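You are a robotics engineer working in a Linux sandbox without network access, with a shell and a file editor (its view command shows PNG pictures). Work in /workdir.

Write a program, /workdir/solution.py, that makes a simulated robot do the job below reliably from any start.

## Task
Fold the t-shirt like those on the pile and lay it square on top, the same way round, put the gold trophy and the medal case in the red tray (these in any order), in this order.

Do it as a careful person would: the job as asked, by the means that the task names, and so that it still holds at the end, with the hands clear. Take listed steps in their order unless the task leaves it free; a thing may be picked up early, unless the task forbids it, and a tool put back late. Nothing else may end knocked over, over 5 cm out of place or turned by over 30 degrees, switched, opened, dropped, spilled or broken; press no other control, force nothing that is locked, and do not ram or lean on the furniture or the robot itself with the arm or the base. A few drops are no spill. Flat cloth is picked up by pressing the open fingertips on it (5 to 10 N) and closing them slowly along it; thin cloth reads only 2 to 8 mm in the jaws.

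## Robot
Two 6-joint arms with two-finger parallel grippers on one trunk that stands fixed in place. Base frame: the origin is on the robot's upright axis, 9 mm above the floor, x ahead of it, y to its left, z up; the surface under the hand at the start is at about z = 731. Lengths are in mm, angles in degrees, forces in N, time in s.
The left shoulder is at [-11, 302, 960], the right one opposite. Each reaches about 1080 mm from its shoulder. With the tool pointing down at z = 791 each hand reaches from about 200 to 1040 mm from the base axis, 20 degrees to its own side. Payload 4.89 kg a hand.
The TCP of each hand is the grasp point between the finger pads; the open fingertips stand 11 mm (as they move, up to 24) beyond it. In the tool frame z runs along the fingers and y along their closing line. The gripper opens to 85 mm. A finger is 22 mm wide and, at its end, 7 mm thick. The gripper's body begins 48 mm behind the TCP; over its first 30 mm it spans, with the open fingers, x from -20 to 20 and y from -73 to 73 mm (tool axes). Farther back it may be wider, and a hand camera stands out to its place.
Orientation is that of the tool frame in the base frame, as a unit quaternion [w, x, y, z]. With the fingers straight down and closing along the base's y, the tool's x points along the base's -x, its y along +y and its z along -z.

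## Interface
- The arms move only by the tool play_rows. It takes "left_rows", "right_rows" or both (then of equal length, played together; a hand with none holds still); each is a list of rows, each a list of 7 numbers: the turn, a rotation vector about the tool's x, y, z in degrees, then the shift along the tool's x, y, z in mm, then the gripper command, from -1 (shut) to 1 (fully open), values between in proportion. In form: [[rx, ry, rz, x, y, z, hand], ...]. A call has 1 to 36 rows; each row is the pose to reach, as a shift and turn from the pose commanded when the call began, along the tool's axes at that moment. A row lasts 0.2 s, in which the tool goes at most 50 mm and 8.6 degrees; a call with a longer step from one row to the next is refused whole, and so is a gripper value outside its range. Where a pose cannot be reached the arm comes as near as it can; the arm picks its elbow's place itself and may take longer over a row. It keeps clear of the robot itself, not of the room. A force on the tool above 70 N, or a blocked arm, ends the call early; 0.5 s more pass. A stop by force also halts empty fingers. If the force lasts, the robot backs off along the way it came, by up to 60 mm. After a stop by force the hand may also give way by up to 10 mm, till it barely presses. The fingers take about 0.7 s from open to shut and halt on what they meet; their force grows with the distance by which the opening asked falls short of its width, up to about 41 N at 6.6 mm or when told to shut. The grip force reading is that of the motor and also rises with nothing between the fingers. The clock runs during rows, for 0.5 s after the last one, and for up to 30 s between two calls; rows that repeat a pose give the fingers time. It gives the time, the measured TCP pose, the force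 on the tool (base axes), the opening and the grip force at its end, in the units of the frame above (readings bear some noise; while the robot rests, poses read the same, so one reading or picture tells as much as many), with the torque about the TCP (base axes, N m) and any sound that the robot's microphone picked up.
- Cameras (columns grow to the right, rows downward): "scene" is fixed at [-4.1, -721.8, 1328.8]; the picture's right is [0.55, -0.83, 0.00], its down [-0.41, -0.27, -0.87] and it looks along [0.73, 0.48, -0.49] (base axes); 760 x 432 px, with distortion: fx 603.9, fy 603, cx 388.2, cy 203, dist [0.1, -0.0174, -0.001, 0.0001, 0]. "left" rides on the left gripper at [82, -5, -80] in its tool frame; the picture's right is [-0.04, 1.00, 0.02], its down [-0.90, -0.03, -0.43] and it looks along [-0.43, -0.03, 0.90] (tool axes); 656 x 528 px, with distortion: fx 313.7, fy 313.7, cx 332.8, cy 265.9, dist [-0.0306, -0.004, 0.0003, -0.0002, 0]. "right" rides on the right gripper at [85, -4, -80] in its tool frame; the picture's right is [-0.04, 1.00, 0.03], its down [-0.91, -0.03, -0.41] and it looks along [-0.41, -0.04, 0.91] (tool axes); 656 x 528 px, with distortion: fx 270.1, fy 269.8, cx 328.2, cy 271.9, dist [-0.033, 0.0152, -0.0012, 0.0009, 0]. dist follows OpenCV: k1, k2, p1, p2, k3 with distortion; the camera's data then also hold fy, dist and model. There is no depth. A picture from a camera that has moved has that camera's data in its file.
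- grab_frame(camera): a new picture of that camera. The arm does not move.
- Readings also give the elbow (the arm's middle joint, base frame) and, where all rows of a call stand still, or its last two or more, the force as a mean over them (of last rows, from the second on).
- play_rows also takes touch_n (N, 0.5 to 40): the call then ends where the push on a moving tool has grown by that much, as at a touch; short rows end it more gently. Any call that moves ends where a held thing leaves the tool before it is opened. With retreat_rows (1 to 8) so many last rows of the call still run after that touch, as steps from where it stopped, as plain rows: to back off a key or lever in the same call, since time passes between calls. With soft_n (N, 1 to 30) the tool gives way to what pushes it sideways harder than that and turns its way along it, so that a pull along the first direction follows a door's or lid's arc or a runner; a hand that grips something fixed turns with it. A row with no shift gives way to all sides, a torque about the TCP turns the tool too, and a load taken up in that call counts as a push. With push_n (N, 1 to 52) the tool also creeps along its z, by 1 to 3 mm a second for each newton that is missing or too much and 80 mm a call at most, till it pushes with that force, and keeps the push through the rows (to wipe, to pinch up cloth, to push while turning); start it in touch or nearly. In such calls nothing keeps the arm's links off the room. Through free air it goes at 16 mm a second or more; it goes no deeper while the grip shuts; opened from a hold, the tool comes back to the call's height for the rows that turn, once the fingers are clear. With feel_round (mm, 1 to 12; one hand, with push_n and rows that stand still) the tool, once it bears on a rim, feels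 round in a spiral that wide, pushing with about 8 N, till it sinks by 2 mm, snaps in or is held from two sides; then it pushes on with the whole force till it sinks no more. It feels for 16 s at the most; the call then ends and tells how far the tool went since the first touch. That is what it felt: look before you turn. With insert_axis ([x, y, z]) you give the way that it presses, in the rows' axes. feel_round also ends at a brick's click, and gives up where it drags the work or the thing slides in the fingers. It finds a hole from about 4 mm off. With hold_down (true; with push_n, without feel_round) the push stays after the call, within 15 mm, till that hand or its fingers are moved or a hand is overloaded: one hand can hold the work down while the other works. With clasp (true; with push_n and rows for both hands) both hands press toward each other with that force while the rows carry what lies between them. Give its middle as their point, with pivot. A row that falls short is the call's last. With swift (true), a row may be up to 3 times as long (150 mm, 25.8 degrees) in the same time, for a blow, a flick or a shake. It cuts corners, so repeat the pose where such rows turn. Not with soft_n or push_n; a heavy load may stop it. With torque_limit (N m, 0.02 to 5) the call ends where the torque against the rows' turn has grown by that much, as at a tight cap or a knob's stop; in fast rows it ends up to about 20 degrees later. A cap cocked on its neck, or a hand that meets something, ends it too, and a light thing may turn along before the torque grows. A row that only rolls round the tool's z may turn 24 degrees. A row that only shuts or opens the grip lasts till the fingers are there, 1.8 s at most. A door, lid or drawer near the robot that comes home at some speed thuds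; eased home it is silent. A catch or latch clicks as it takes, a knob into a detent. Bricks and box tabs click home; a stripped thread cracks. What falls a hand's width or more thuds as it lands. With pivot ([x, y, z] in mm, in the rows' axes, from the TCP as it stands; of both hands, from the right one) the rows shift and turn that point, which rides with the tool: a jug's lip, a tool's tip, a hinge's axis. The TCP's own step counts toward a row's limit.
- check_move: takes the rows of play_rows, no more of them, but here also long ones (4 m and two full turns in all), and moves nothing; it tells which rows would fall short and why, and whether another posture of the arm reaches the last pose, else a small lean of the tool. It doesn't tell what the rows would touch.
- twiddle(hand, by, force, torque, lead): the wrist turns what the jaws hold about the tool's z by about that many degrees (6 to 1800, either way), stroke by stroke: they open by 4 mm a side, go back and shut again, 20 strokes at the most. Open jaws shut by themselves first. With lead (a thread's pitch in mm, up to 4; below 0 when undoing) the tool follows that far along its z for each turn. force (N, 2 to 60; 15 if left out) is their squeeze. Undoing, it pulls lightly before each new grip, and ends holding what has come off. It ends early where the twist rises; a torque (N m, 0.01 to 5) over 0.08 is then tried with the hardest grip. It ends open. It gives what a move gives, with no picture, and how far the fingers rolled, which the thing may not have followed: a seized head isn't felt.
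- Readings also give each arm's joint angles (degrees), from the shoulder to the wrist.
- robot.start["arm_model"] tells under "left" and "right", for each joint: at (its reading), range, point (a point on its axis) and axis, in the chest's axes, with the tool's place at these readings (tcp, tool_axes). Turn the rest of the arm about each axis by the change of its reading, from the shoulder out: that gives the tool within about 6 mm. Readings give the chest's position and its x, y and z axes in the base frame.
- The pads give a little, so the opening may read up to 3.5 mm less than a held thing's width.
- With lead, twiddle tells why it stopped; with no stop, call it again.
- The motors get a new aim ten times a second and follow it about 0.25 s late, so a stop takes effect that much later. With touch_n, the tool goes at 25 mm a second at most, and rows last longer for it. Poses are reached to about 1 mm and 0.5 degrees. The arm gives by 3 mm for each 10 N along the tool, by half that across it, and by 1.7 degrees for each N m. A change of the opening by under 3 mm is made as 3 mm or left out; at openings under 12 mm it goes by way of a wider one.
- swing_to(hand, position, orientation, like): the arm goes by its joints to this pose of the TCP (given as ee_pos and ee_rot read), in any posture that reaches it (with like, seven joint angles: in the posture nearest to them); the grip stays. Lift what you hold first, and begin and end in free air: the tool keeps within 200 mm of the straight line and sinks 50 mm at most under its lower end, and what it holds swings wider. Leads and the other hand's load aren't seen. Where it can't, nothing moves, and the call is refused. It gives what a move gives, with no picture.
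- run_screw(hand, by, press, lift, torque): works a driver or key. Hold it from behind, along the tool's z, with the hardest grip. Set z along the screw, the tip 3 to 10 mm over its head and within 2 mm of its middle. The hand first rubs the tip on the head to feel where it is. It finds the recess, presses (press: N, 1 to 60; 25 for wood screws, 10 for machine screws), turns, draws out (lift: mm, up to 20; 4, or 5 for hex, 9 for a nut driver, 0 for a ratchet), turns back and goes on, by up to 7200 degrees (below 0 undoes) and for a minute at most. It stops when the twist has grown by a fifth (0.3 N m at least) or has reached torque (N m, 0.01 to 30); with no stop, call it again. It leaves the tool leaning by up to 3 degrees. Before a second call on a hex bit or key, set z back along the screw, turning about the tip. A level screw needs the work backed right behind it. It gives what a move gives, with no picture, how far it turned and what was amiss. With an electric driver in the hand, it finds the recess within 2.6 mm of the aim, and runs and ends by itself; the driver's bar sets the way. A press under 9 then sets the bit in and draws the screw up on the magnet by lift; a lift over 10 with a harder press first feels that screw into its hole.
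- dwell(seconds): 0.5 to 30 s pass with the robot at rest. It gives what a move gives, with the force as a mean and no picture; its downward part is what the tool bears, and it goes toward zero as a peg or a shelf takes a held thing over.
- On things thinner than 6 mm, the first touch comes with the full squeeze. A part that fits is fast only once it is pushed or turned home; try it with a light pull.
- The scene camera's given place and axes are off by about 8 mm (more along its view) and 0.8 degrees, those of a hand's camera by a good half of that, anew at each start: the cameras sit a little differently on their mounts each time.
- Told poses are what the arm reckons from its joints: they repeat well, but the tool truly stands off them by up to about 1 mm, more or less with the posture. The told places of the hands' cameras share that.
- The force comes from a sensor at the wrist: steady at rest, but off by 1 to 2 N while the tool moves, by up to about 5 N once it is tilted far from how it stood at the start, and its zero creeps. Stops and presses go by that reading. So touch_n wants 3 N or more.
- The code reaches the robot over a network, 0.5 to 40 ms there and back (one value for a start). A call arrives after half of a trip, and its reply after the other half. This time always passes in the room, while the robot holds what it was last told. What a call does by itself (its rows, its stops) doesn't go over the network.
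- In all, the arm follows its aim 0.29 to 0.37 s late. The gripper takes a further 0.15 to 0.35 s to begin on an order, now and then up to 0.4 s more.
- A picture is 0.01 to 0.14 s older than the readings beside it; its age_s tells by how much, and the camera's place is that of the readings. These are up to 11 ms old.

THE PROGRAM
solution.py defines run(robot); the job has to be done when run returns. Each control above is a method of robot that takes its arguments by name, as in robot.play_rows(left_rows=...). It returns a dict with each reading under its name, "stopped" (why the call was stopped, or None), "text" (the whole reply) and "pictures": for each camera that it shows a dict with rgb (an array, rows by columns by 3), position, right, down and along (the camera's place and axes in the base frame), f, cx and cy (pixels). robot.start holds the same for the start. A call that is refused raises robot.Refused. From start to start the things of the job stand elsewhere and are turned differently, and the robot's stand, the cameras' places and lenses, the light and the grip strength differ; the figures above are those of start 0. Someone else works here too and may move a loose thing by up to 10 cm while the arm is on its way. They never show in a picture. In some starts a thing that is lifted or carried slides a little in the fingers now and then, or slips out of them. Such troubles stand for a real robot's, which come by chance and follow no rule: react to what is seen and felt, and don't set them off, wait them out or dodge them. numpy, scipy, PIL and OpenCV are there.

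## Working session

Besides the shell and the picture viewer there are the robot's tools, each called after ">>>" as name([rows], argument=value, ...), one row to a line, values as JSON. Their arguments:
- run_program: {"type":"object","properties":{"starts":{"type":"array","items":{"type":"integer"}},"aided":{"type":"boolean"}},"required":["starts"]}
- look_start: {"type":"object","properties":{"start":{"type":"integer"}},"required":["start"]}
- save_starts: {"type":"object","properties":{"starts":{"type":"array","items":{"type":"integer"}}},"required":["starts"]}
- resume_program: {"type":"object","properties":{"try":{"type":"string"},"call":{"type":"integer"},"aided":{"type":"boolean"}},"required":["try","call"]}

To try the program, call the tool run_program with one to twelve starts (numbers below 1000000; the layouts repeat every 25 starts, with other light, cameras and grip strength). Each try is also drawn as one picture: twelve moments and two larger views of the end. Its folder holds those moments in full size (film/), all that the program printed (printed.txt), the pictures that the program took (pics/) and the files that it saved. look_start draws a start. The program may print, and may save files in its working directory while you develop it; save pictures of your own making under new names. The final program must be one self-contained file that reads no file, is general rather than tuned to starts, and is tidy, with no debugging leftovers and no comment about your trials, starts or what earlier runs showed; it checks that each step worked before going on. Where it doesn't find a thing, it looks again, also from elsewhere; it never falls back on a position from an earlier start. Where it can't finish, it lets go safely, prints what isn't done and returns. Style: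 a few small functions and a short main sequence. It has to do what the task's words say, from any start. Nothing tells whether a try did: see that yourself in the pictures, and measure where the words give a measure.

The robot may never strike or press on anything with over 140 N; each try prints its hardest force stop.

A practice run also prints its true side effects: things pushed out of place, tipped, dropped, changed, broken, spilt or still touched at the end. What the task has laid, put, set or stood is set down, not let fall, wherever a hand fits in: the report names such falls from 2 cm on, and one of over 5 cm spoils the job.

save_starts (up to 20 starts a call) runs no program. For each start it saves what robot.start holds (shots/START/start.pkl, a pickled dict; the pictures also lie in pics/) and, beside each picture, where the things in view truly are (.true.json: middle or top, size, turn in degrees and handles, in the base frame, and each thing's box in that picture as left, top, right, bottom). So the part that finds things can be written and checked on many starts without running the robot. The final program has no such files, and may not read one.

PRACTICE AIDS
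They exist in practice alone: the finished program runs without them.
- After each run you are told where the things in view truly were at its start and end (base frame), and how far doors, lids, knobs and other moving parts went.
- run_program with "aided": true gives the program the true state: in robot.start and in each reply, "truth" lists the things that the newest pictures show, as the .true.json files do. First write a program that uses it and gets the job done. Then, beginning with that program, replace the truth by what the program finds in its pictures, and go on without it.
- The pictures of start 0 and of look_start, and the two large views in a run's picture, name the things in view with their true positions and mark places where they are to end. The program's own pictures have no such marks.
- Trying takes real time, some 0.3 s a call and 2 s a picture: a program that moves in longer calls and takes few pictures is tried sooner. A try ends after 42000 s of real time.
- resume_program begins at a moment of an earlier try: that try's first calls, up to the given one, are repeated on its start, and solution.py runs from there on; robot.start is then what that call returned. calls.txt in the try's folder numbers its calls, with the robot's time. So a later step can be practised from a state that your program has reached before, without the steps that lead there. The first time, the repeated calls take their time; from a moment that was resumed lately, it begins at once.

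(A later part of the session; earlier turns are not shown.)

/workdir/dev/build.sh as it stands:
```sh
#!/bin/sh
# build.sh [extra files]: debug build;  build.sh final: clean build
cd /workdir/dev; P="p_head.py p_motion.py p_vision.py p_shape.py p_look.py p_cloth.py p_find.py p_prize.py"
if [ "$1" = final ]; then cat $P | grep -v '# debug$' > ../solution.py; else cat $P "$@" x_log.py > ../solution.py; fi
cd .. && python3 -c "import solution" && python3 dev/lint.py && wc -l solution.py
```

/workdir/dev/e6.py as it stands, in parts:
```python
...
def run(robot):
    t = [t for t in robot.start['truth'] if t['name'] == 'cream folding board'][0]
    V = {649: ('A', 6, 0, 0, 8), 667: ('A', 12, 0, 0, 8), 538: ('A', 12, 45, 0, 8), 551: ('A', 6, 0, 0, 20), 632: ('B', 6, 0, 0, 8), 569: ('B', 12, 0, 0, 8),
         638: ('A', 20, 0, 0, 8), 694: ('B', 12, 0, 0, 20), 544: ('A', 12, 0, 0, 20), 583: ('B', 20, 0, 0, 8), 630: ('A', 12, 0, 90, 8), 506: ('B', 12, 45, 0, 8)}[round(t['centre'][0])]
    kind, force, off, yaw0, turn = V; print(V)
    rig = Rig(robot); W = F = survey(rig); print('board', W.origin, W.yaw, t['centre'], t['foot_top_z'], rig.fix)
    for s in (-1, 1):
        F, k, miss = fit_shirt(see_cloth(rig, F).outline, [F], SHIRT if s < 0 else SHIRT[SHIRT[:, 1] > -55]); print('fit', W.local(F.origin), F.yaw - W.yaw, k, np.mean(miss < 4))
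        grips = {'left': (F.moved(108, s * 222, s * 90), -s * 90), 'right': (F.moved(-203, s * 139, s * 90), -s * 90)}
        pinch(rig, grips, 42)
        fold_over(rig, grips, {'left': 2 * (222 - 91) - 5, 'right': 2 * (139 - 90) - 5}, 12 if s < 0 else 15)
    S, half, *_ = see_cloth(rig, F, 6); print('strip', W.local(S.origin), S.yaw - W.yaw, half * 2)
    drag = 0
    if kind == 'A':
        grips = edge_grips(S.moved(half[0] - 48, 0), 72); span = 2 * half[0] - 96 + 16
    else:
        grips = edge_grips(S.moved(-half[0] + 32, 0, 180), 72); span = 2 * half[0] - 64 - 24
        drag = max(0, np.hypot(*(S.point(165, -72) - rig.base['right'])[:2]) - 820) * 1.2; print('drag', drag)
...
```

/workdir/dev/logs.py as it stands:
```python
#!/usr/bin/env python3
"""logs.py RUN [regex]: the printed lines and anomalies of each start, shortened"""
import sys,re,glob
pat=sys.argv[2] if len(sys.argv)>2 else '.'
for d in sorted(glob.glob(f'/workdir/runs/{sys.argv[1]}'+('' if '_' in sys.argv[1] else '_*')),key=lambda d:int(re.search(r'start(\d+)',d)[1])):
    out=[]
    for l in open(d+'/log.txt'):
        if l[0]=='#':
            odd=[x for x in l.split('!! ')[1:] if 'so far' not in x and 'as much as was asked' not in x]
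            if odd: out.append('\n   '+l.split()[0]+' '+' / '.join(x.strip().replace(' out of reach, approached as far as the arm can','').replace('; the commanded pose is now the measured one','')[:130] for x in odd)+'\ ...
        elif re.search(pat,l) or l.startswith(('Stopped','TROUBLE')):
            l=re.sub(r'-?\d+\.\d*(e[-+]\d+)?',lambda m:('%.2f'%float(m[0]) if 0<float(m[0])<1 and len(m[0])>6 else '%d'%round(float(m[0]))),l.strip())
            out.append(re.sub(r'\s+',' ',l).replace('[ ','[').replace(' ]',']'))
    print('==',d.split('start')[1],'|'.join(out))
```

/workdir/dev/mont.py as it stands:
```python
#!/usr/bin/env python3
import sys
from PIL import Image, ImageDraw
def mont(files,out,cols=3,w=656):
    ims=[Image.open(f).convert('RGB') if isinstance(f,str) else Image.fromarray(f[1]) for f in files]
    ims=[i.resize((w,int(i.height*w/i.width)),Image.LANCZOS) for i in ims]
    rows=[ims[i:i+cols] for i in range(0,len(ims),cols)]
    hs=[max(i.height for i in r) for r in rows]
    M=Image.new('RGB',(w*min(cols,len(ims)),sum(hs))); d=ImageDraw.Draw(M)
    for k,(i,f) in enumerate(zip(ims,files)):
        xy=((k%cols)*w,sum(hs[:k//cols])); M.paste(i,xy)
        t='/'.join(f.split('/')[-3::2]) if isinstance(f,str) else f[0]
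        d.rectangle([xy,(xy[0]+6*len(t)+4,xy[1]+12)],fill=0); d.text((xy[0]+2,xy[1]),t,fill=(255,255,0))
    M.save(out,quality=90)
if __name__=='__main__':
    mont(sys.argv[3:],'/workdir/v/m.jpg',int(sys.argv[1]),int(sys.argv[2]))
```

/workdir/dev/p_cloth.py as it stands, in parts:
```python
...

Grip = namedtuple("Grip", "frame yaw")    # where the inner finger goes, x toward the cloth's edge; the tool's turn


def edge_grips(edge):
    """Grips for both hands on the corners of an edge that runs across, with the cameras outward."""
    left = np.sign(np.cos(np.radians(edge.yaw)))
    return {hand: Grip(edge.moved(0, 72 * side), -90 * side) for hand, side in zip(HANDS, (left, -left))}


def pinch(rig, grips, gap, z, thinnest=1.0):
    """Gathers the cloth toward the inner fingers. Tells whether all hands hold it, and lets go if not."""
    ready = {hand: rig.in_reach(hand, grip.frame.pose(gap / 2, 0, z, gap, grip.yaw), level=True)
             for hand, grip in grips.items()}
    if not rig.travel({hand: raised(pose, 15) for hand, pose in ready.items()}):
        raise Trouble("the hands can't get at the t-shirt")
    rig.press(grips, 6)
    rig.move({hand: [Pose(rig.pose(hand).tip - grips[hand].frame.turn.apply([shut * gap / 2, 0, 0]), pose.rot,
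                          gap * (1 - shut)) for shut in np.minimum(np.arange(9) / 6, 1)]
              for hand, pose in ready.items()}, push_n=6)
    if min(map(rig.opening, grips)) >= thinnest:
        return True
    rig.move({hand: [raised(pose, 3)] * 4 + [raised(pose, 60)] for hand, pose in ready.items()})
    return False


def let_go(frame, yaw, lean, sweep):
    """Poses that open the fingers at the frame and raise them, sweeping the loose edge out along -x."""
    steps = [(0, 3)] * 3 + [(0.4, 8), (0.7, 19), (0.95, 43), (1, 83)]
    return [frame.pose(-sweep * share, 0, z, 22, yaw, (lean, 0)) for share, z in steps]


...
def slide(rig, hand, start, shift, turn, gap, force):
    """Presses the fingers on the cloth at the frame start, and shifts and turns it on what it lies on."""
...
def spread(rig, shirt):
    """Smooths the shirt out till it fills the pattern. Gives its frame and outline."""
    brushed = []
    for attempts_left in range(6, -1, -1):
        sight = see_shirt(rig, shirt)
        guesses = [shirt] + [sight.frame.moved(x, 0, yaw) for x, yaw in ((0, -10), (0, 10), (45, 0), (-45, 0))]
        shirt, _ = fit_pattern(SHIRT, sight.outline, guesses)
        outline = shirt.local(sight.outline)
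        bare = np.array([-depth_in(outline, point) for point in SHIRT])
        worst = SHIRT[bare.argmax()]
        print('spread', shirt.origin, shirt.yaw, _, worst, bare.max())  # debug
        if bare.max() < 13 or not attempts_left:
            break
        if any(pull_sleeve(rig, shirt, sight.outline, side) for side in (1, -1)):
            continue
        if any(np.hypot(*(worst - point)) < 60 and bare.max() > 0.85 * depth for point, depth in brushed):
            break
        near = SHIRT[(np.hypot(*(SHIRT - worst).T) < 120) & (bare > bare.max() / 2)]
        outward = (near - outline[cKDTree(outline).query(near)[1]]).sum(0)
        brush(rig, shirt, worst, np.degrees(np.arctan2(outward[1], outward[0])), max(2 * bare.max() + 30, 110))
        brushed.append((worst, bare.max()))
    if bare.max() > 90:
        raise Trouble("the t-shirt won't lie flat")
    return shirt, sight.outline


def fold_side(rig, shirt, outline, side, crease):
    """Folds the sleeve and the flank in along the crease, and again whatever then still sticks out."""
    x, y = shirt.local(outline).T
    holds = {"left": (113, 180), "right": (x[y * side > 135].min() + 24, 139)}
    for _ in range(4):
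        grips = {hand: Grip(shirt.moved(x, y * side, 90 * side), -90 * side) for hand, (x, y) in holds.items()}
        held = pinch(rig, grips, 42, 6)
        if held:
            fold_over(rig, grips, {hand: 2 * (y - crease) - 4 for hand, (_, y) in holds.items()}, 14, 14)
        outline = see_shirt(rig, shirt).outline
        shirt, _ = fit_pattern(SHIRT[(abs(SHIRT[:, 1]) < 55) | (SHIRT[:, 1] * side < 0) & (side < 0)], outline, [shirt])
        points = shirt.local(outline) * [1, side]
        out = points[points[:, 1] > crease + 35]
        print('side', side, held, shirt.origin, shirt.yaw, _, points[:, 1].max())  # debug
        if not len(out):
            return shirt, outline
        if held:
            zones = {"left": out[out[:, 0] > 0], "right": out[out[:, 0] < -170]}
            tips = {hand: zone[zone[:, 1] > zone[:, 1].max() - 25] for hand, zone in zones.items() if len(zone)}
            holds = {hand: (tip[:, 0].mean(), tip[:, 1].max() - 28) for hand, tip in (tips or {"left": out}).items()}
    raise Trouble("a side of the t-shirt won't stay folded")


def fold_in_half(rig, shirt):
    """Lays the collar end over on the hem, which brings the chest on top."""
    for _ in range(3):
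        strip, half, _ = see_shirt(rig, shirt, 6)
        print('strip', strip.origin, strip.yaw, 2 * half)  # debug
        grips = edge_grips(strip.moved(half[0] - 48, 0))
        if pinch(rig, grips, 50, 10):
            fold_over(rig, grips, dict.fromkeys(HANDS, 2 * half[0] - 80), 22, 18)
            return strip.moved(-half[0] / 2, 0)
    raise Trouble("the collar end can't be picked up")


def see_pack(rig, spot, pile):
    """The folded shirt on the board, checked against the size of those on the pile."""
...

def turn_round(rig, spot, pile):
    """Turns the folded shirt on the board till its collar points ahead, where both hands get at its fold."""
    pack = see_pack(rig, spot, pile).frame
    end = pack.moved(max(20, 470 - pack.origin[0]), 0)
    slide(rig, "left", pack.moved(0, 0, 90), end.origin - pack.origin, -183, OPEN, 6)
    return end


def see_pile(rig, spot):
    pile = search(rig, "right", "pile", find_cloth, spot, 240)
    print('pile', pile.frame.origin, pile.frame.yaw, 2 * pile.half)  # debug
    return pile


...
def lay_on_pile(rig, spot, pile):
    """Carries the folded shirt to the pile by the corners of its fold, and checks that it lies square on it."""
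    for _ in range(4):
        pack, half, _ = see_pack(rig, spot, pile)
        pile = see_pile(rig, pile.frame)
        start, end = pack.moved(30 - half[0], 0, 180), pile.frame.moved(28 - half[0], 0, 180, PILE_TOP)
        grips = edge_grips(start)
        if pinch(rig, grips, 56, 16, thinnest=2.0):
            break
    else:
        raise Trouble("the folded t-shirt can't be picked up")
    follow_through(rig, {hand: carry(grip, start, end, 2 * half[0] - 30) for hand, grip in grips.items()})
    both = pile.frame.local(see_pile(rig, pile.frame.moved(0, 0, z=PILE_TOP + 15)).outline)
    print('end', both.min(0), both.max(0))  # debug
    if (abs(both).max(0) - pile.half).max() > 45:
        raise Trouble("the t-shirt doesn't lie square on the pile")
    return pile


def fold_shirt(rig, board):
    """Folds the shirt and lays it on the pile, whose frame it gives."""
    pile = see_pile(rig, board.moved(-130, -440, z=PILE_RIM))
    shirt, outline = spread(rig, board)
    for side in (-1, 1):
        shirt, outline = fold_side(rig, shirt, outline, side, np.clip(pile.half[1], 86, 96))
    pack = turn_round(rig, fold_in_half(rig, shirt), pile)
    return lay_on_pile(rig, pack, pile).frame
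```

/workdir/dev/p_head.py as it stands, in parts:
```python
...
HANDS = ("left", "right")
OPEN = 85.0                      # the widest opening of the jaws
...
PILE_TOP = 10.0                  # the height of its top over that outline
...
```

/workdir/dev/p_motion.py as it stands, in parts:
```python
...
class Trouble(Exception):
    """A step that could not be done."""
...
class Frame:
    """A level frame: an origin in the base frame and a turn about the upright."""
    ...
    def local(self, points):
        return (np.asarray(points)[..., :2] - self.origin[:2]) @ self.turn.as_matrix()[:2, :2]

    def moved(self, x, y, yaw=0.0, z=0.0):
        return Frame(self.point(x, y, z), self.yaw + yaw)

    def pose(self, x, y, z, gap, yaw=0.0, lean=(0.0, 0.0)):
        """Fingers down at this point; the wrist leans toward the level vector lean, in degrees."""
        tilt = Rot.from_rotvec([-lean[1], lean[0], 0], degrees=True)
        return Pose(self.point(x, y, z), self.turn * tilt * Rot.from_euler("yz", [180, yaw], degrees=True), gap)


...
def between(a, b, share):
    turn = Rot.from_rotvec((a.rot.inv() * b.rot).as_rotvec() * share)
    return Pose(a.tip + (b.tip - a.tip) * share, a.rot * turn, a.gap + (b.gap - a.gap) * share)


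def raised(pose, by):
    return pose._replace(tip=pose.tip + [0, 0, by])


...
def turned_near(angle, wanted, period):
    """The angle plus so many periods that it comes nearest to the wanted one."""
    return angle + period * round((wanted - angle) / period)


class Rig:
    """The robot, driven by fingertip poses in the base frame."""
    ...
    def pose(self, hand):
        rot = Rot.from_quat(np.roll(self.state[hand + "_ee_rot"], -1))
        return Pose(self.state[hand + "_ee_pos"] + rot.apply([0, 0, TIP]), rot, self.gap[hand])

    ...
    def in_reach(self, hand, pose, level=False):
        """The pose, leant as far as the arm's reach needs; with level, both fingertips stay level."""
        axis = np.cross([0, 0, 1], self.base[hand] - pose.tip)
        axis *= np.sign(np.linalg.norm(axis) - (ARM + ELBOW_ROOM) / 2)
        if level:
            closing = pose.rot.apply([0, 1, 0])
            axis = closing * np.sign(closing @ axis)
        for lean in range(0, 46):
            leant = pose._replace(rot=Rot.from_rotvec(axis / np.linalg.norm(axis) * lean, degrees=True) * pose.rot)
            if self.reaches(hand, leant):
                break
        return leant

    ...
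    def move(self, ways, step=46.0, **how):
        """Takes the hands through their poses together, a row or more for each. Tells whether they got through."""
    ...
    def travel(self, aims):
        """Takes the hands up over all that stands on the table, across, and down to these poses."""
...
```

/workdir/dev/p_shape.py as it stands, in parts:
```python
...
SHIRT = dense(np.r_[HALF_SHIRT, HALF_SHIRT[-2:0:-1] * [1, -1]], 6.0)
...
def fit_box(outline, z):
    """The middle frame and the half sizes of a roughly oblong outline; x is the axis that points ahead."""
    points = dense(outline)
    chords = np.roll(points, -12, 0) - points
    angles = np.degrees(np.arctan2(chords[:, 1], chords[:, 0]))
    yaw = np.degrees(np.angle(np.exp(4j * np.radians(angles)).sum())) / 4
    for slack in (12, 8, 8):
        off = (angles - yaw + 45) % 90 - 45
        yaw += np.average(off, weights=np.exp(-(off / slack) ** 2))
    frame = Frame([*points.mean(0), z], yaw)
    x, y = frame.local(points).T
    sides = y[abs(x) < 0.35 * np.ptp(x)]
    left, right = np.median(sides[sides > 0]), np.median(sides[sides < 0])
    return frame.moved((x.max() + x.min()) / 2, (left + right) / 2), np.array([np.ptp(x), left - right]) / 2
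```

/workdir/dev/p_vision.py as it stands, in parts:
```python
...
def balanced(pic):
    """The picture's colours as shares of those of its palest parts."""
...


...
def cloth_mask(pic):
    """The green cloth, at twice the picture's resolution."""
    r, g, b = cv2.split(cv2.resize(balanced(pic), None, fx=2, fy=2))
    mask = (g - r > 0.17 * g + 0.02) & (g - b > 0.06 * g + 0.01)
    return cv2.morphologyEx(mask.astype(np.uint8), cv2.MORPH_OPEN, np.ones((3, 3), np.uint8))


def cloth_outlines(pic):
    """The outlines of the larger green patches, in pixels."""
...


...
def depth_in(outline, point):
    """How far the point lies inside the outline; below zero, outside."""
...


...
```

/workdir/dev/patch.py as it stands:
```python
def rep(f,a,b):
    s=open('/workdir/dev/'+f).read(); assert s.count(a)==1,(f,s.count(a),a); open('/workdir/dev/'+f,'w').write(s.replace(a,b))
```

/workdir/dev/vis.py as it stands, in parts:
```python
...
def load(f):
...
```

View /workdir/v/m.jpg

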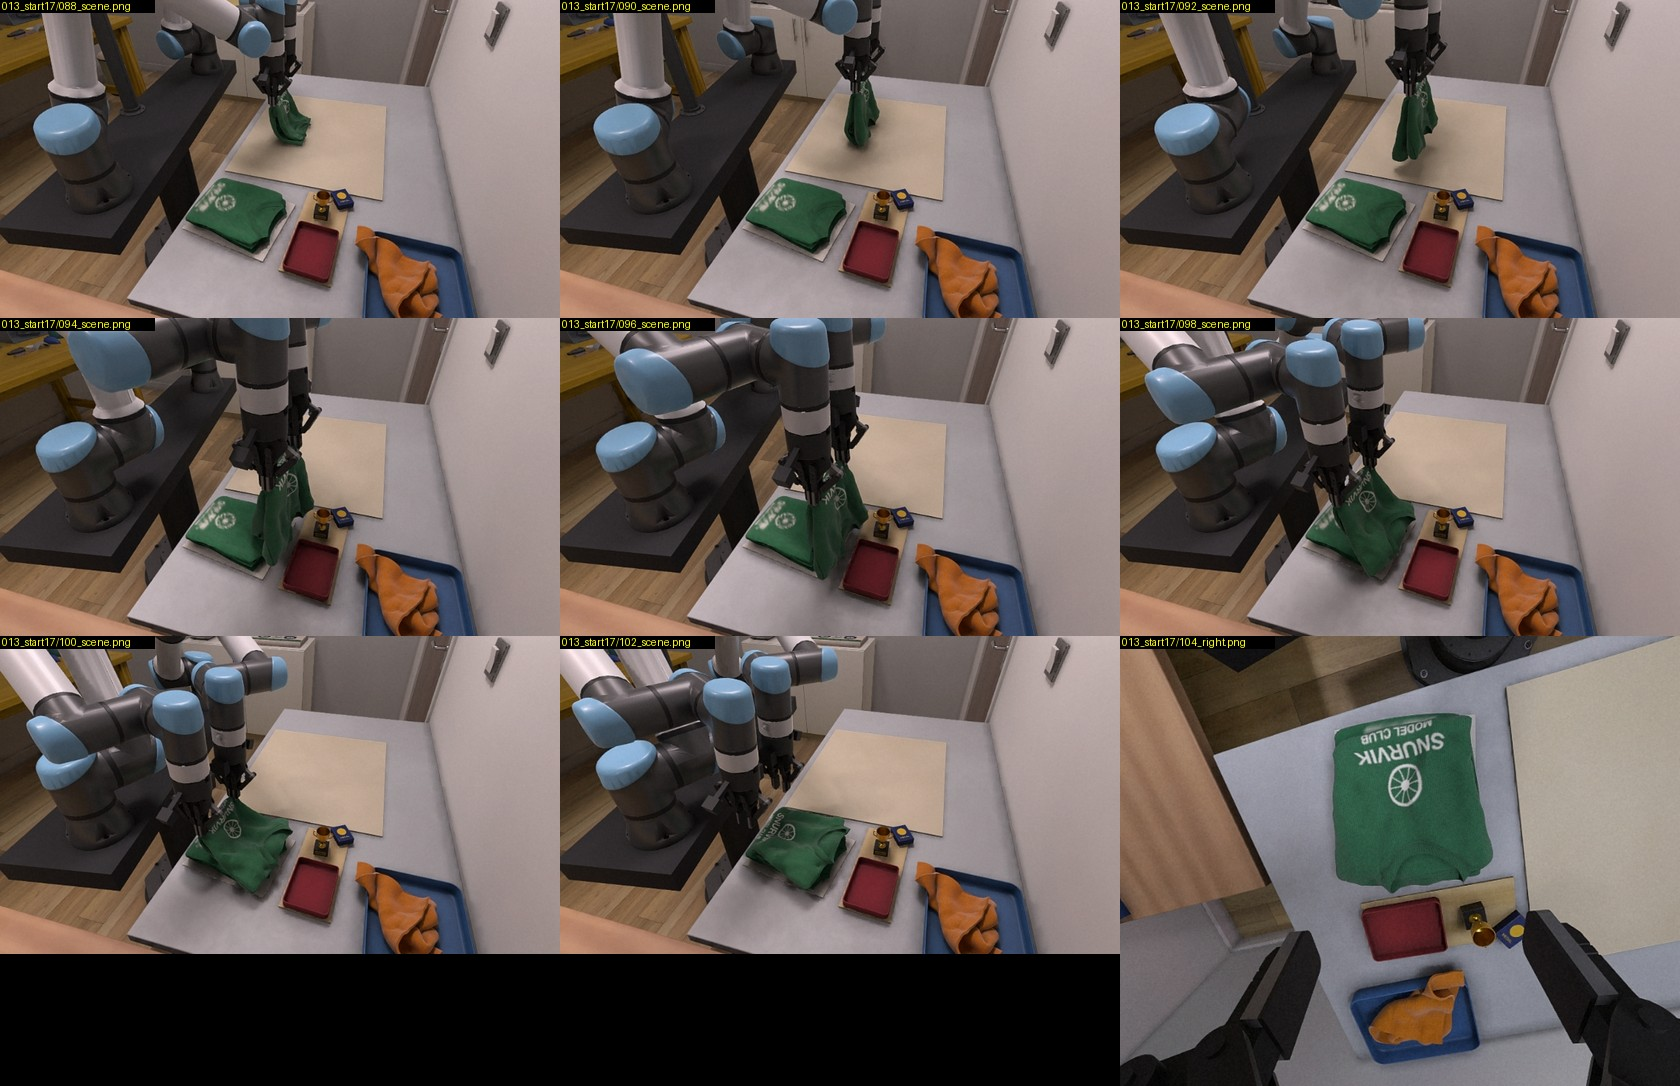

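```bash
cd /workdir/dev; python3 - <<'E'
from patch import rep
rep('p_cloth.py','def pinch(rig, grips, gap, z, thinnest=1.0):','def pinch(rig, grips, gap, z, thinnest=1.0, lean=0.0):')
rep('p_cloth.py','grip.frame.pose(gap / 2, 0, z, gap, grip.yaw), level','grip.frame.pose(gap / 2, 0, z, gap, grip.yaw, (lean, 0)), level')
E
cat > e9.py <<'E'

def carry(grip, start, end, length):
    y, hang = start.local(grip.frame.origin)[1], length + 12
    way = [start.pose(-0.6 * length * (1 - np.cos(a)), y, hang * np.sin(a), 0, grip.yaw, (15 * np.cos(a), 0))
           for a in np.pi / 2 * (np.arange(1, 11) / 10) ** 1.3]
    here, there = way[-1], end.pose(-length - 24, y, length - 8, 0, grip.yaw)
    way += [raised(between(here, there, (1 - np.cos(np.pi * u)) / 2), 55 * np.sin(np.pi * u) ** 0.6)
            for u in np.arange(1, 17) / 16]
    way += [end.pose(x - length, y, length - 9, 0, grip.yaw) for x in (-12, 6)]
    lean = 25
    for u in np.arange(13) / 12:
        ahead, up = (2 - u - np.sin(np.pi / 2 * u)) / 2, (1 - u + np.cos(np.pi / 2 * u)) / 2
        way.append(end.pose((30 - length) * ahead, y, 12 + (length - 24) * up, 0, grip.yaw, (lean * u, 0)))
    return way + let_go(end.moved(0, y, z=12), grip.yaw, lean, 0)

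def run(robot):
    rig = Rig(robot)
    pack, half = Frame([502.2, 25.2, 743.6], -7.62), np.array([213.1, 183.4]) / 2
    pile = Frame([412.6, -406.2, 774.6], -16.13)
    start, end = pack.moved(half[0] - 44, 0), pile.moved(half[0] - 38, 0, 0, PILE_TOP)
    grips = edge_grips(start)
    pinch(rig, grips, 50, 16, lean=15)
    ways = {hand: carry(grip, start, end, 2 * half[0] - 40) for hand, grip in grips.items()}
    cuts = [0, 6, 10, 24, 28, 33, 41, 99]
    for a, b in zip(cuts, cuts[1:]):
        rig.move({h: w[a:b] for h, w in ways.items()}); robot.grab_frame(camera='scene')
    see_pile(rig, pile.moved(0, 0, z=25))
E
./build.sh e9.py
```

```text
unused set()
long lines [802, 804, 805, 806]
810 solution.py
```

>>> resume_program(try="012_start17", call=60)

```text
start 17: the program ran to its end; ended at 161 s after 21 calls; force stops 0; side effects: none; picture: runs/014_start17/film.png
truly, at the start (base frame, mm): green t-shirt middle [603.0, 22.0, 746.0], its own corners (two of the hem, then the upper outer ends) [[352.0, -114.0, 745.0], [402.0, 214.0, 745.0], [759.0, 243.0, 745.0], [630.0, -50.0, 759.0]], the middle of its top edge [803.0, -19.0, 745.0], 96% lying open; gold trophy middle [632.0, -373.0, 780.0], turned -6.0 degrees; prize tray top [613.0, -494.0, 747.0], turned 79.0 degrees; medal case middle [686.0, -317.0, 753.0], turned 23.0 degrees; folded green t-shirt middle [414.0, -407.0, 774.0], turned -106.0 degrees; folded green t-shirt middle [423.0, -412.0, 753.0], turned -109.0 degrees; cream folding board middle [601.0, 17.0, 740.0], turned -98.0 degrees; white shirt board middle [420.0, -404.0, 740.0], turned -107.0 degrees; red tray middle [613.0, -494.0, 754.0], turned 79.0 degrees; small prize board middle [626.0, -430.0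, 740.0], turned -101.0 degrees
truly, at the end (base frame, mm): green t-shirt middle [400.0, -406.0, 796.0], its own corners (two of the hem, then the upper outer ends) [[511.0, -396.0, 792.0], [493.0, -463.0, 798.0], [371.0, -475.0, 797.0], [395.0, -348.0, 794.0]], the middle of its top edge [498.0, -431.0, 790.0], 26% lying open; gold trophy middle [632.0, -373.0, 780.0], turned -6.0 degrees; prize tray top [613.0, -494.0, 747.0], turned 79.0 degrees; medal case middle [686.0, -317.0, 753.0], turned 23.0 degrees; folded green t-shirt middle [414.0, -407.0, 774.0], turned -106.0 degrees; folded green t-shirt middle [423.0, -412.0, 753.0], turned -109.0 degrees; white shirt board middle [420.0, -404.0, 740.0], turned -107.0 degrees; red tray middle [613.0, -494.0, 754.0], turned 79.0 degrees; small prize board middle [626.0, -430.0, 740.0], turned -101.0 degrees
```

```bash
cd /workdir; dev/mont.py 4 440 $(ls runs/014_start17/pics/*scene.png | tail -7) $(ls runs/014_start17/pics/*right.png | tail -1); grep -v grab runs/014_start17/log.txt | cut -c1-170
```

```text
#1 t=133.9/2 l[604.5  84.4 797.6] F0.0 o50.4 r[585.  -57.3 797.7] F0.1 o50.0
#2 t=136.1/13 touch_n=3 l[604.3  84.1 771.2] F1.8 o50.4 !! stopped in row 8 (left hand): the force on the tool changed by as much as was asked; the commanded pose now lie
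#3 t=138.3/30 touch_n=3 r[585.3 -57.6 771.1] F1.1 o50.0 !! stopped in row 8 (right hand): the force on the tool changed by as much as was asked; the commanded pose now li
#4 t=140.1/46 push_n=6 l[605.6  84.  770.4] F5.9 o50.8 r[585.3 -57.6 770.9] F4.5 o50.0
#5 t=142.5/80 push_n=6 l[580.3  87.4 772.9] F5.6 o6.0 r[560.5 -53.6 773.5] F5.3 o5.6
#6 t=144.3/102 l[546.2  91.2 899.5] F-0.5 o6.0 r[527.  -51.8 899. ] F-0.8 o5.6
#8 t=145.7/119 l[470.7 102.4 951.9] F-0.5 o5.6 r[452.  -40.2 952.9] F-0.5 o5.6
#10 t=149.2/153 l[ 314.5 -286.8 1004.8] F-0.4 o5.6 r[ 282.3 -424.4 1001.3] F0.2 o5.6
#12 t=150.6/168 l[ 338.  -309.5  972.6] F0.1 o5.6 r[ 303.  -448.4  972.6] F-0.3 o5.6
#14 t=152.4/187 l[ 422.  -333.1  933.5] F0.4 o5.6 r[ 382.6 -472.8  935.2] F-0.4 o5.6
#16 t=154.6/217 l[ 504.4 -353.2  820.1] F0.6 o6.0 r[ 466.5 -496.9  818.7] F2.3 o5.6
#18 t=156.6/237 l[ 504.8 -352.9  901.4] F-0.9 o22.0 r[ 469.  -497.9  900.8] F-0.3 o22.4
#20 t=161.1/243 l[ 520.7  400.8 1029.6] F-0.4 o85.2 r[ 435.3 -412.5 1063.3] F-0.2 o85.2
pile [ 409.7 -410.8  799.6] -16.089469023653862 [224.9 188.8]
```

View /workdir/v/m.jpg

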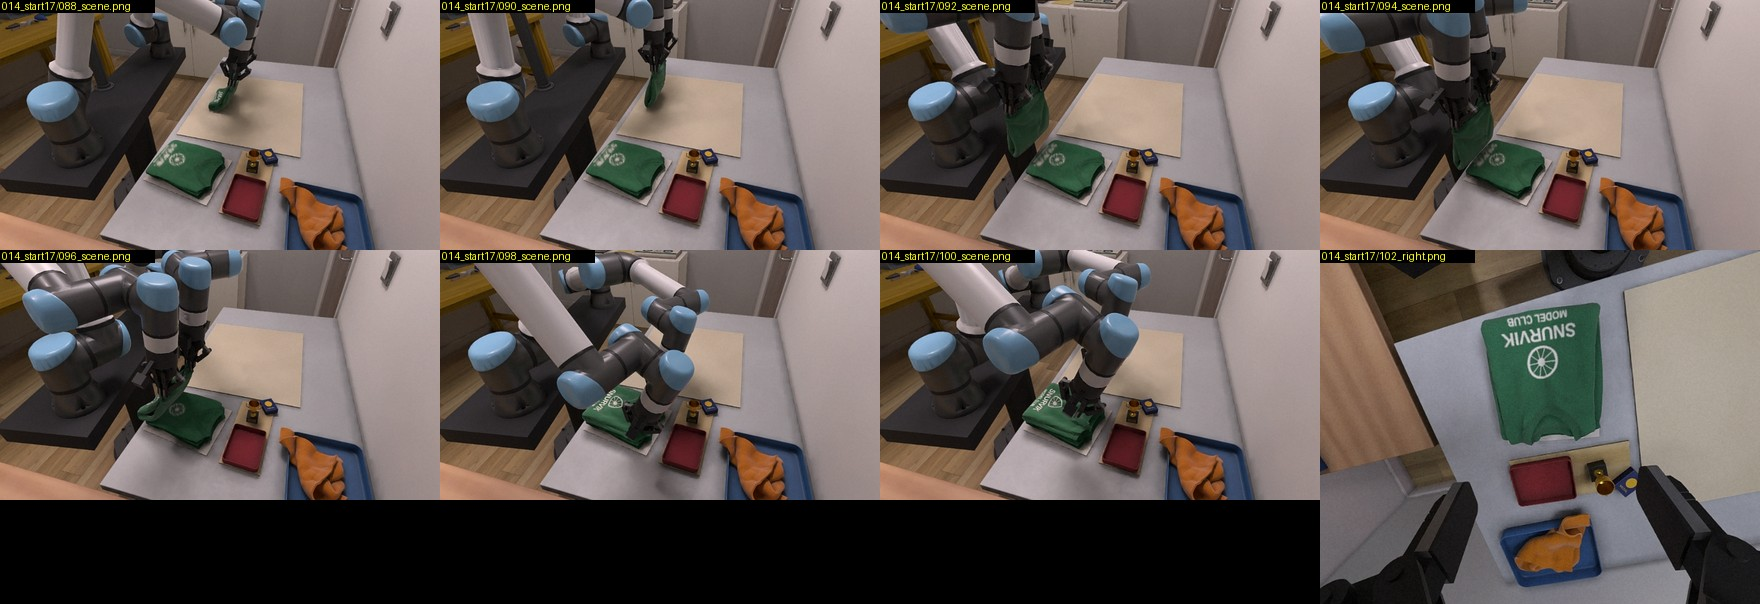

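```bash
cd /workdir; awk '/^strip/{n++} n' runs/012_start2/log.txt | head -9 | cut -c1-130; for s in 1 3 6 9 13 17; do awk '/^strip/{n++} n' runs/012_start$s/log.txt | sed -n 6p | cut -c1-130; done; ls runs/012_start2/film; python3 -c "
import json;print(json.load(open('runs/012_start2/pics/000_scene.json'))['position'])"; dev/stages.py 6 300 'spread|side 1|pack' 012_start10; cp v/m.jpg v/a.jpg; dev/mont.py 3 560 $(ls runs/012_start2/film/*| tail -5 | head -3)
```

```text
strip [686.5 243.1 753.2] 3.704046753003259 [444.9 172.9]
#48 t=100.7/758 l[881.5 327.2 802.9] F-0.3 o49.2 r[886.4 166.3 794.8] F1.5 o49.6
#49 t=102.8/791 touch_n=3 l[881.8 327.1 777.6] F2.0 o49.6 !! stopped in row 8 (left hand): the force on the tool changed by as muc
#50 t=104.3/815 touch_n=3 r[885.5 165.2 785.7] F3.4 o49.2 !! stopped in row 5 (right hand): the force on the tool changed by as mu
#51 t=106.2/848 push_n=6 l[881.9 327.1 776.6] F4.9 o50.0 r[888.1 173.4 784.6] F9.5 o49.6
#52 t=107.2/869 push_n=6 l[881.  327.4 777.2] F3.4 o49.6 r[891.2 174.8 801.2] F1.8 o49.6 !! the right forearm leant on something, 
#53 t=114.0/920 l[447.8 299.8 876.9] F-1.3 o22.0 r[456.6 155.4 877.2] F0.8 o22.0 !! the right forearm leant on something, up to 13
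#54 t=117.7/923 l[ 594.   236.4 1069. ] F0.2 o85.2 r[ 518.9 -400.5 1028.8] F0.1 o85.2 !! hardest press of base, trunk or arm so fa
#55 grab_frame left
#52 t=109.6/884 push_n=6 l[742.7 264.8 780.9] F6.8 o4.9 r[745.4 120.7 781.6] F9.6 o5.2
#50 t=101.9/824 push_n=6 l[696.7 139.  767.8] F6.0 o3.6 r[683.4   0.2 766.9] F8.3 o4.1
#54 t=107.5/838 push_n=6 l[785.8 215.9 775.2] F9.5 o4.4 r[799.   72.2 776.1] F7.7 o2.8
#54 t=110.0/885 push_n=6 l[631.5 197.6 772.2] F6.4 o4.0 r[619.6  57.6 772.4] F6.7 o4.0
#52 t=104.3/837 push_n=6 l[891.6  74.7 769.9] F6.6 o3.6 r[869.8 -74.1 770. ] F6.6 o4.0
#48 t=99.8/796 push_n=6 l[782.   42.9 771.3] F5.3 o4.0 r[752.8 -97.8 771.4] F7.8 o2.8
00_0s.png
01_13s.png
02_26s.png
03_32s.png
04_46s.png
05_57s.png
06_72s.png
07_83s.png
08_96s.png
09_101s.png
10_114s.png
11_122s.png
[900.9, 622.1, 1377.6]
5
```

View /workdir/v/m.jpg

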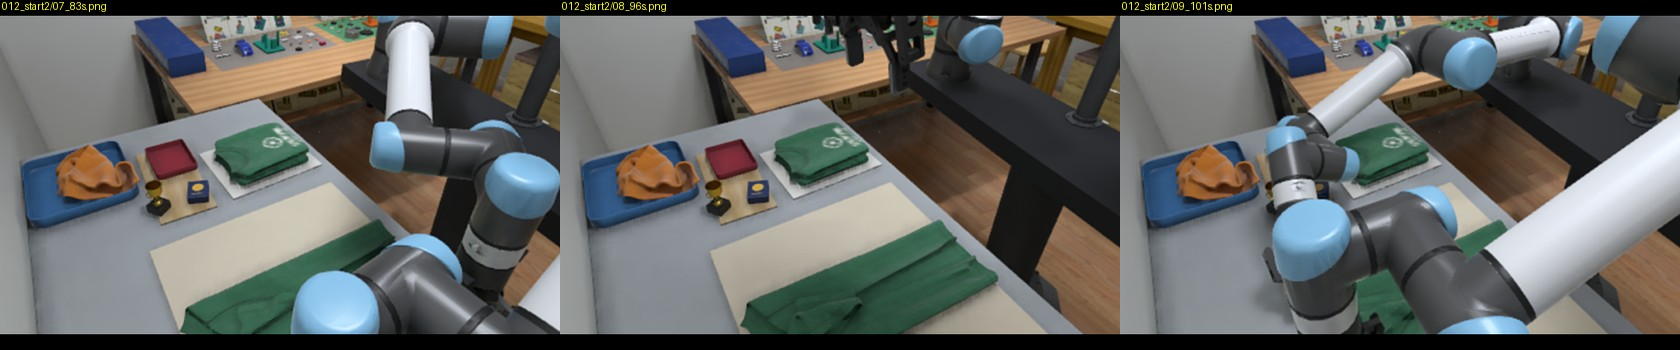

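View /workdir/v/a.jpg

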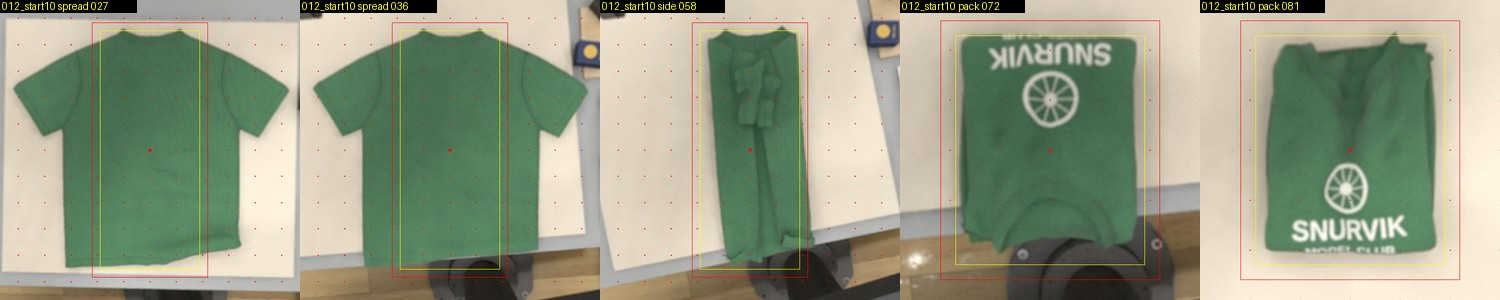

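```bash
cd /workdir; dev/logs.py 012 'pile' | grep -o 'pile \[[^|]*\|==.[0-9]*' | sed 's/pile \[[^]]*\]//' | tr '\n' ' '; cat > /tmp/m.py <<'E'
import sys,pickle; sys.path[:0]=['/workdir','/workdir/dev']
from vis import *; import solution as S, cv2
st=pickle.load(open('/workdir/shots/0/start.pkl','rb')); print({k:st['arm_model']['left'][k] for k in('at','range')}, st['arm_model']['left']['axis'][-1])
out=[]
F=sorted(glob.glob('/workdir/runs/012_start10/pics/*.png'))
for f in [f for f in F if 'right' in f][-1:]+F[-2:]:
    p=load(f); im=p['rgb'].copy()
    for o in S.cloth_outlines(p): cv2.polylines(im,[o.astype(np.int32)],True,(255,0,0),1)
    out.append((f[-14:],im))
    r,g,b=cv2.split(S.balanced(p)); m=cv2.erode(cv2.morphologyEx(S.cloth_mask(p)[::2,::2],cv2.MORPH_CLOSE,np.ones((61,61))),np.ones((9,9)))>0; m&=g<.75
    print(np.percentile(((g-r-.02)/g)[m],[2,10,50,90]).round(2),np.percentile(((g-b-.01)/g)[m],[2,10,50,90]).round(2))
mont(out,'/workdir/v/m.jpg',3,500)
E
python3 /tmp/m.py
```

```text
== 1  3 [219 179]  4 [219 179]  3 [228 189] == 2  9 [219 179] == 3  0.37 [221 180]  0.38 [221 180]  3 [230 178] == 6  2 [220 179]  2 [220 179]  2 [226 190] == 9  6 [220 179]  6 [220 180]  6 [220 179]  10 [225 211] == 10  -6 [220 109] == 13  -6 [220 179]  -6 [220 179]  -7 [229 191] == 17  -16 [221 181]  -16 [221 180]  -17 [226 197] {'at': [31.07, 33.04, 0.0, 70.53, 103.54, 89.94, 31.27], 'range': [[-170.0, 170.0], [-95.0, 112.0], [0.0, 0.0], [2.0, 164.0], [-66.0, 273.0], [-170.0, 170.0], [-175.0, 175.0]]} [0.001, 0.0006, 1.0]
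[0.26 0.3  0.34 0.44] [0.14 0.16 0.19 0.24]
[0.09 0.24 0.39 0.42] [0.02 0.12 0.23 0.24]
[0.15 0.29 0.39 0.43] [0.05 0.15 0.22 0.24]
```

View /workdir/v/m.jpg

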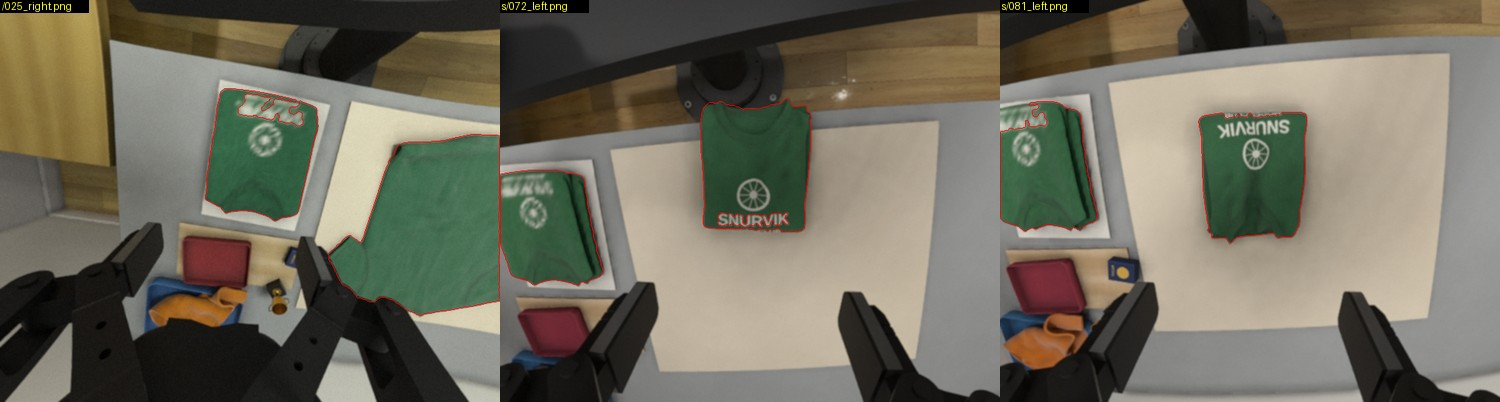

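```bash
cd /workdir/dev; python3 - <<'E'
from patch import rep
rep('p_vision.py','''    return cv2.morphologyEx(mask.astype(np.uint8), cv2.MORPH_OPEN, np.ones((3, 3), np.uint8))
''','''    mask = cv2.morphologyEx(np.uint8(mask), cv2.MORPH_OPEN, np.ones((3, 3), np.uint8))
    return cv2.morphologyEx(mask, cv2.MORPH_CLOSE, cv2.getStructuringElement(cv2.MORPH_ELLIPSE, (13, 13)))
''')
rep('p_shape.py','''    sides = y[abs(x) < 0.35 * np.ptp(x)]
    left, right = np.median(sides[sides > 0]), np.median(sides[sides < 0])
''','''    right, left = np.percentile(y[abs(x) < 0.3 * np.ptp(x)], [20, 80])
''')
rep('p_motion.py','for lean in range(0, 46):','for lean in range(32):')
rep('p_cloth.py','''Grip = namedtuple("Grip", "frame yaw")    # where the inner finger goes, x toward the cloth's edge; the tool's turn


def edge_grips(edge):
    """Grips for both hands on the corners of an edge that runs across, with the cameras outward."""
    left = np.sign(np.cos(np.radians(edge.yaw)))
    return {hand: Grip(edge.moved(0, 72 * side), -90 * side) for hand, side in zip(HANDS, (left, -left))}
''','''Grip = namedtuple("Grip", "frame yaw")    # where the inner finger goes, x toward the cloth's edge; the tool's turn


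def shoulder_grips(neck, splay):
    """Grips on both sides of the neck, with the cameras outward and the jaws splayed toward the corners."""
    return {hand: Grip(neck.moved(0, 72 * side), (splay - 90) * side) for hand, side in zip(HANDS, (1, -1))}
''')
s=open('p_cloth.py').read()
a=s.index('def pinch'); b=s.index('    if not rig.travel({hand: raised(pose, 15)')
s=s[:a]+'''def pinch(rig, grips, gap, lean=0.0, thinnest=1.0):
    """Gathers the cloth toward the inner fingers. Tells whether all hands hold it, and lets go if not."""
    jaws = {hand: grip.frame.moved(0, 0, turned_near(grip.yaw + 90, 0, 180)) for hand, grip in grips.items()}
    ready = {hand: rig.in_reach(hand, jaws[hand].pose(gap / 2, 0, 8, gap, 90 * np.sign(grip.yaw), (lean, 0)), True)
             for hand, grip in grips.items()}
'''+s[b:]
a=s.index('def turn_round'); b=s.index('def see_pile')
s=s[:a]+'''def turn_round(rig, spot, pile):
    """Turns the folded shirt on the board till its collar points ahead, as those on the pile do."""
    pack = see_pack(rig, spot, pile).frame
    end = pack.moved(max(20, 430 - pack.origin[0]), np.clip(100 - pack.origin[1], -80, 0))
    slide(rig, "left", pack.moved(0, 0, 25), end.origin - pack.origin, -183, OPEN, 5)
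    return end


'''+s[b:]
a=s.index('def carry'); b=s.index('    else:\n        raise Trouble("the folded t-shirt can')
s=s[:a]+'''def carry(grip, start, end, length):
    """A hand's way with the shirt: up till it hangs, across, and down so that it lies from near to far."""
    y, hang = start.local(grip.frame.origin)[1], length + 12
    way = [start.pose(-0.6 * length * (1 - np.cos(a)), y, hang * np.sin(a), 0, grip.yaw, (15 * np.cos(a), 0))
           for a in np.pi / 2 * (np.arange(1, 11) / 10) ** 1.3]
    here, there = way[-1], end.pose(-length - 14, y, length - 8, 0, grip.yaw)
    way += [raised(between(here, there, (1 - np.cos(np.pi * u)) / 2), 55 * np.sin(np.pi * u) ** 0.6)
            for u in np.arange(1, 17) / 16]
    way.append(end.pose(4 - length, y, length - 9, 0, grip.yaw))
    for u in np.arange(13) / 12:
        ahead, up = (2 - u - np.sin(np.pi / 2 * u)) / 2, (1 - u + np.cos(np.pi / 2 * u)) / 2
        way.append(end.pose((30 - length) * ahead, y, 13 + (length - 25) * up, 0, grip.yaw, (25 * u, 0)))
    return way + let_go(end.moved(0, y, z=13), grip.yaw, 25, -12)


def lay_on_pile(rig, spot, pile):
    """Carries the folded shirt to the pile by shoulders and hem together, and checks that it lies square on it."""
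    for _ in range(4):
        pack, half, _ = see_pack(rig, spot, pile)
        pile = see_pile(rig, pile.frame)
        start, end = pack.moved(half[0] - 44, 0), pile.frame.moved(pile.half[0] - 31, 0, z=PILE_TOP)
        grips = shoulder_grips(start, 0)
        if pinch(rig, grips, 50, lean=15, thinnest=3.5):
            break
'''+s[b:]
open('p_cloth.py','w').write(s)
rep('p_cloth.py','carry(grip, start, end, 2 * half[0] - 30)','carry(grip, start, end, 2 * half[0] - 42)')
rep('p_cloth.py','raised(pose, 15) for hand','raised(pose, 20) for hand')
rep('p_cloth.py','pinch(rig, grips, 42, 6)','pinch(rig, grips, 42)')
rep('p_cloth.py','''edge_grips(strip.moved(half[0] - 48, 0))
        if pinch(rig, grips, 50, 10):''','''shoulder_grips(strip.moved(half[0] - 48, 0), 30)
        if pinch(rig, grips, 46):''')
rep('p_cloth.py','2 * half[0] - 80','2 * half[0] - 84')
rep('p_cloth.py','np.clip(pile.half[1], 86, 96)','pile.half[1] + 4')
rep('p_cloth.py','''        bare = np.array([-depth_in(outline, point) for point in SHIRT])
''','''        bare = np.array([-depth_in(outline, point) for point in SHIRT])
        bare[(SHIRT[:, 0] < 0) & (bare < 45)] = 0
''')
E
./build.sh
```

```text
unused set()
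long lines [775, 777, 778, 779]
783 solution.py
```

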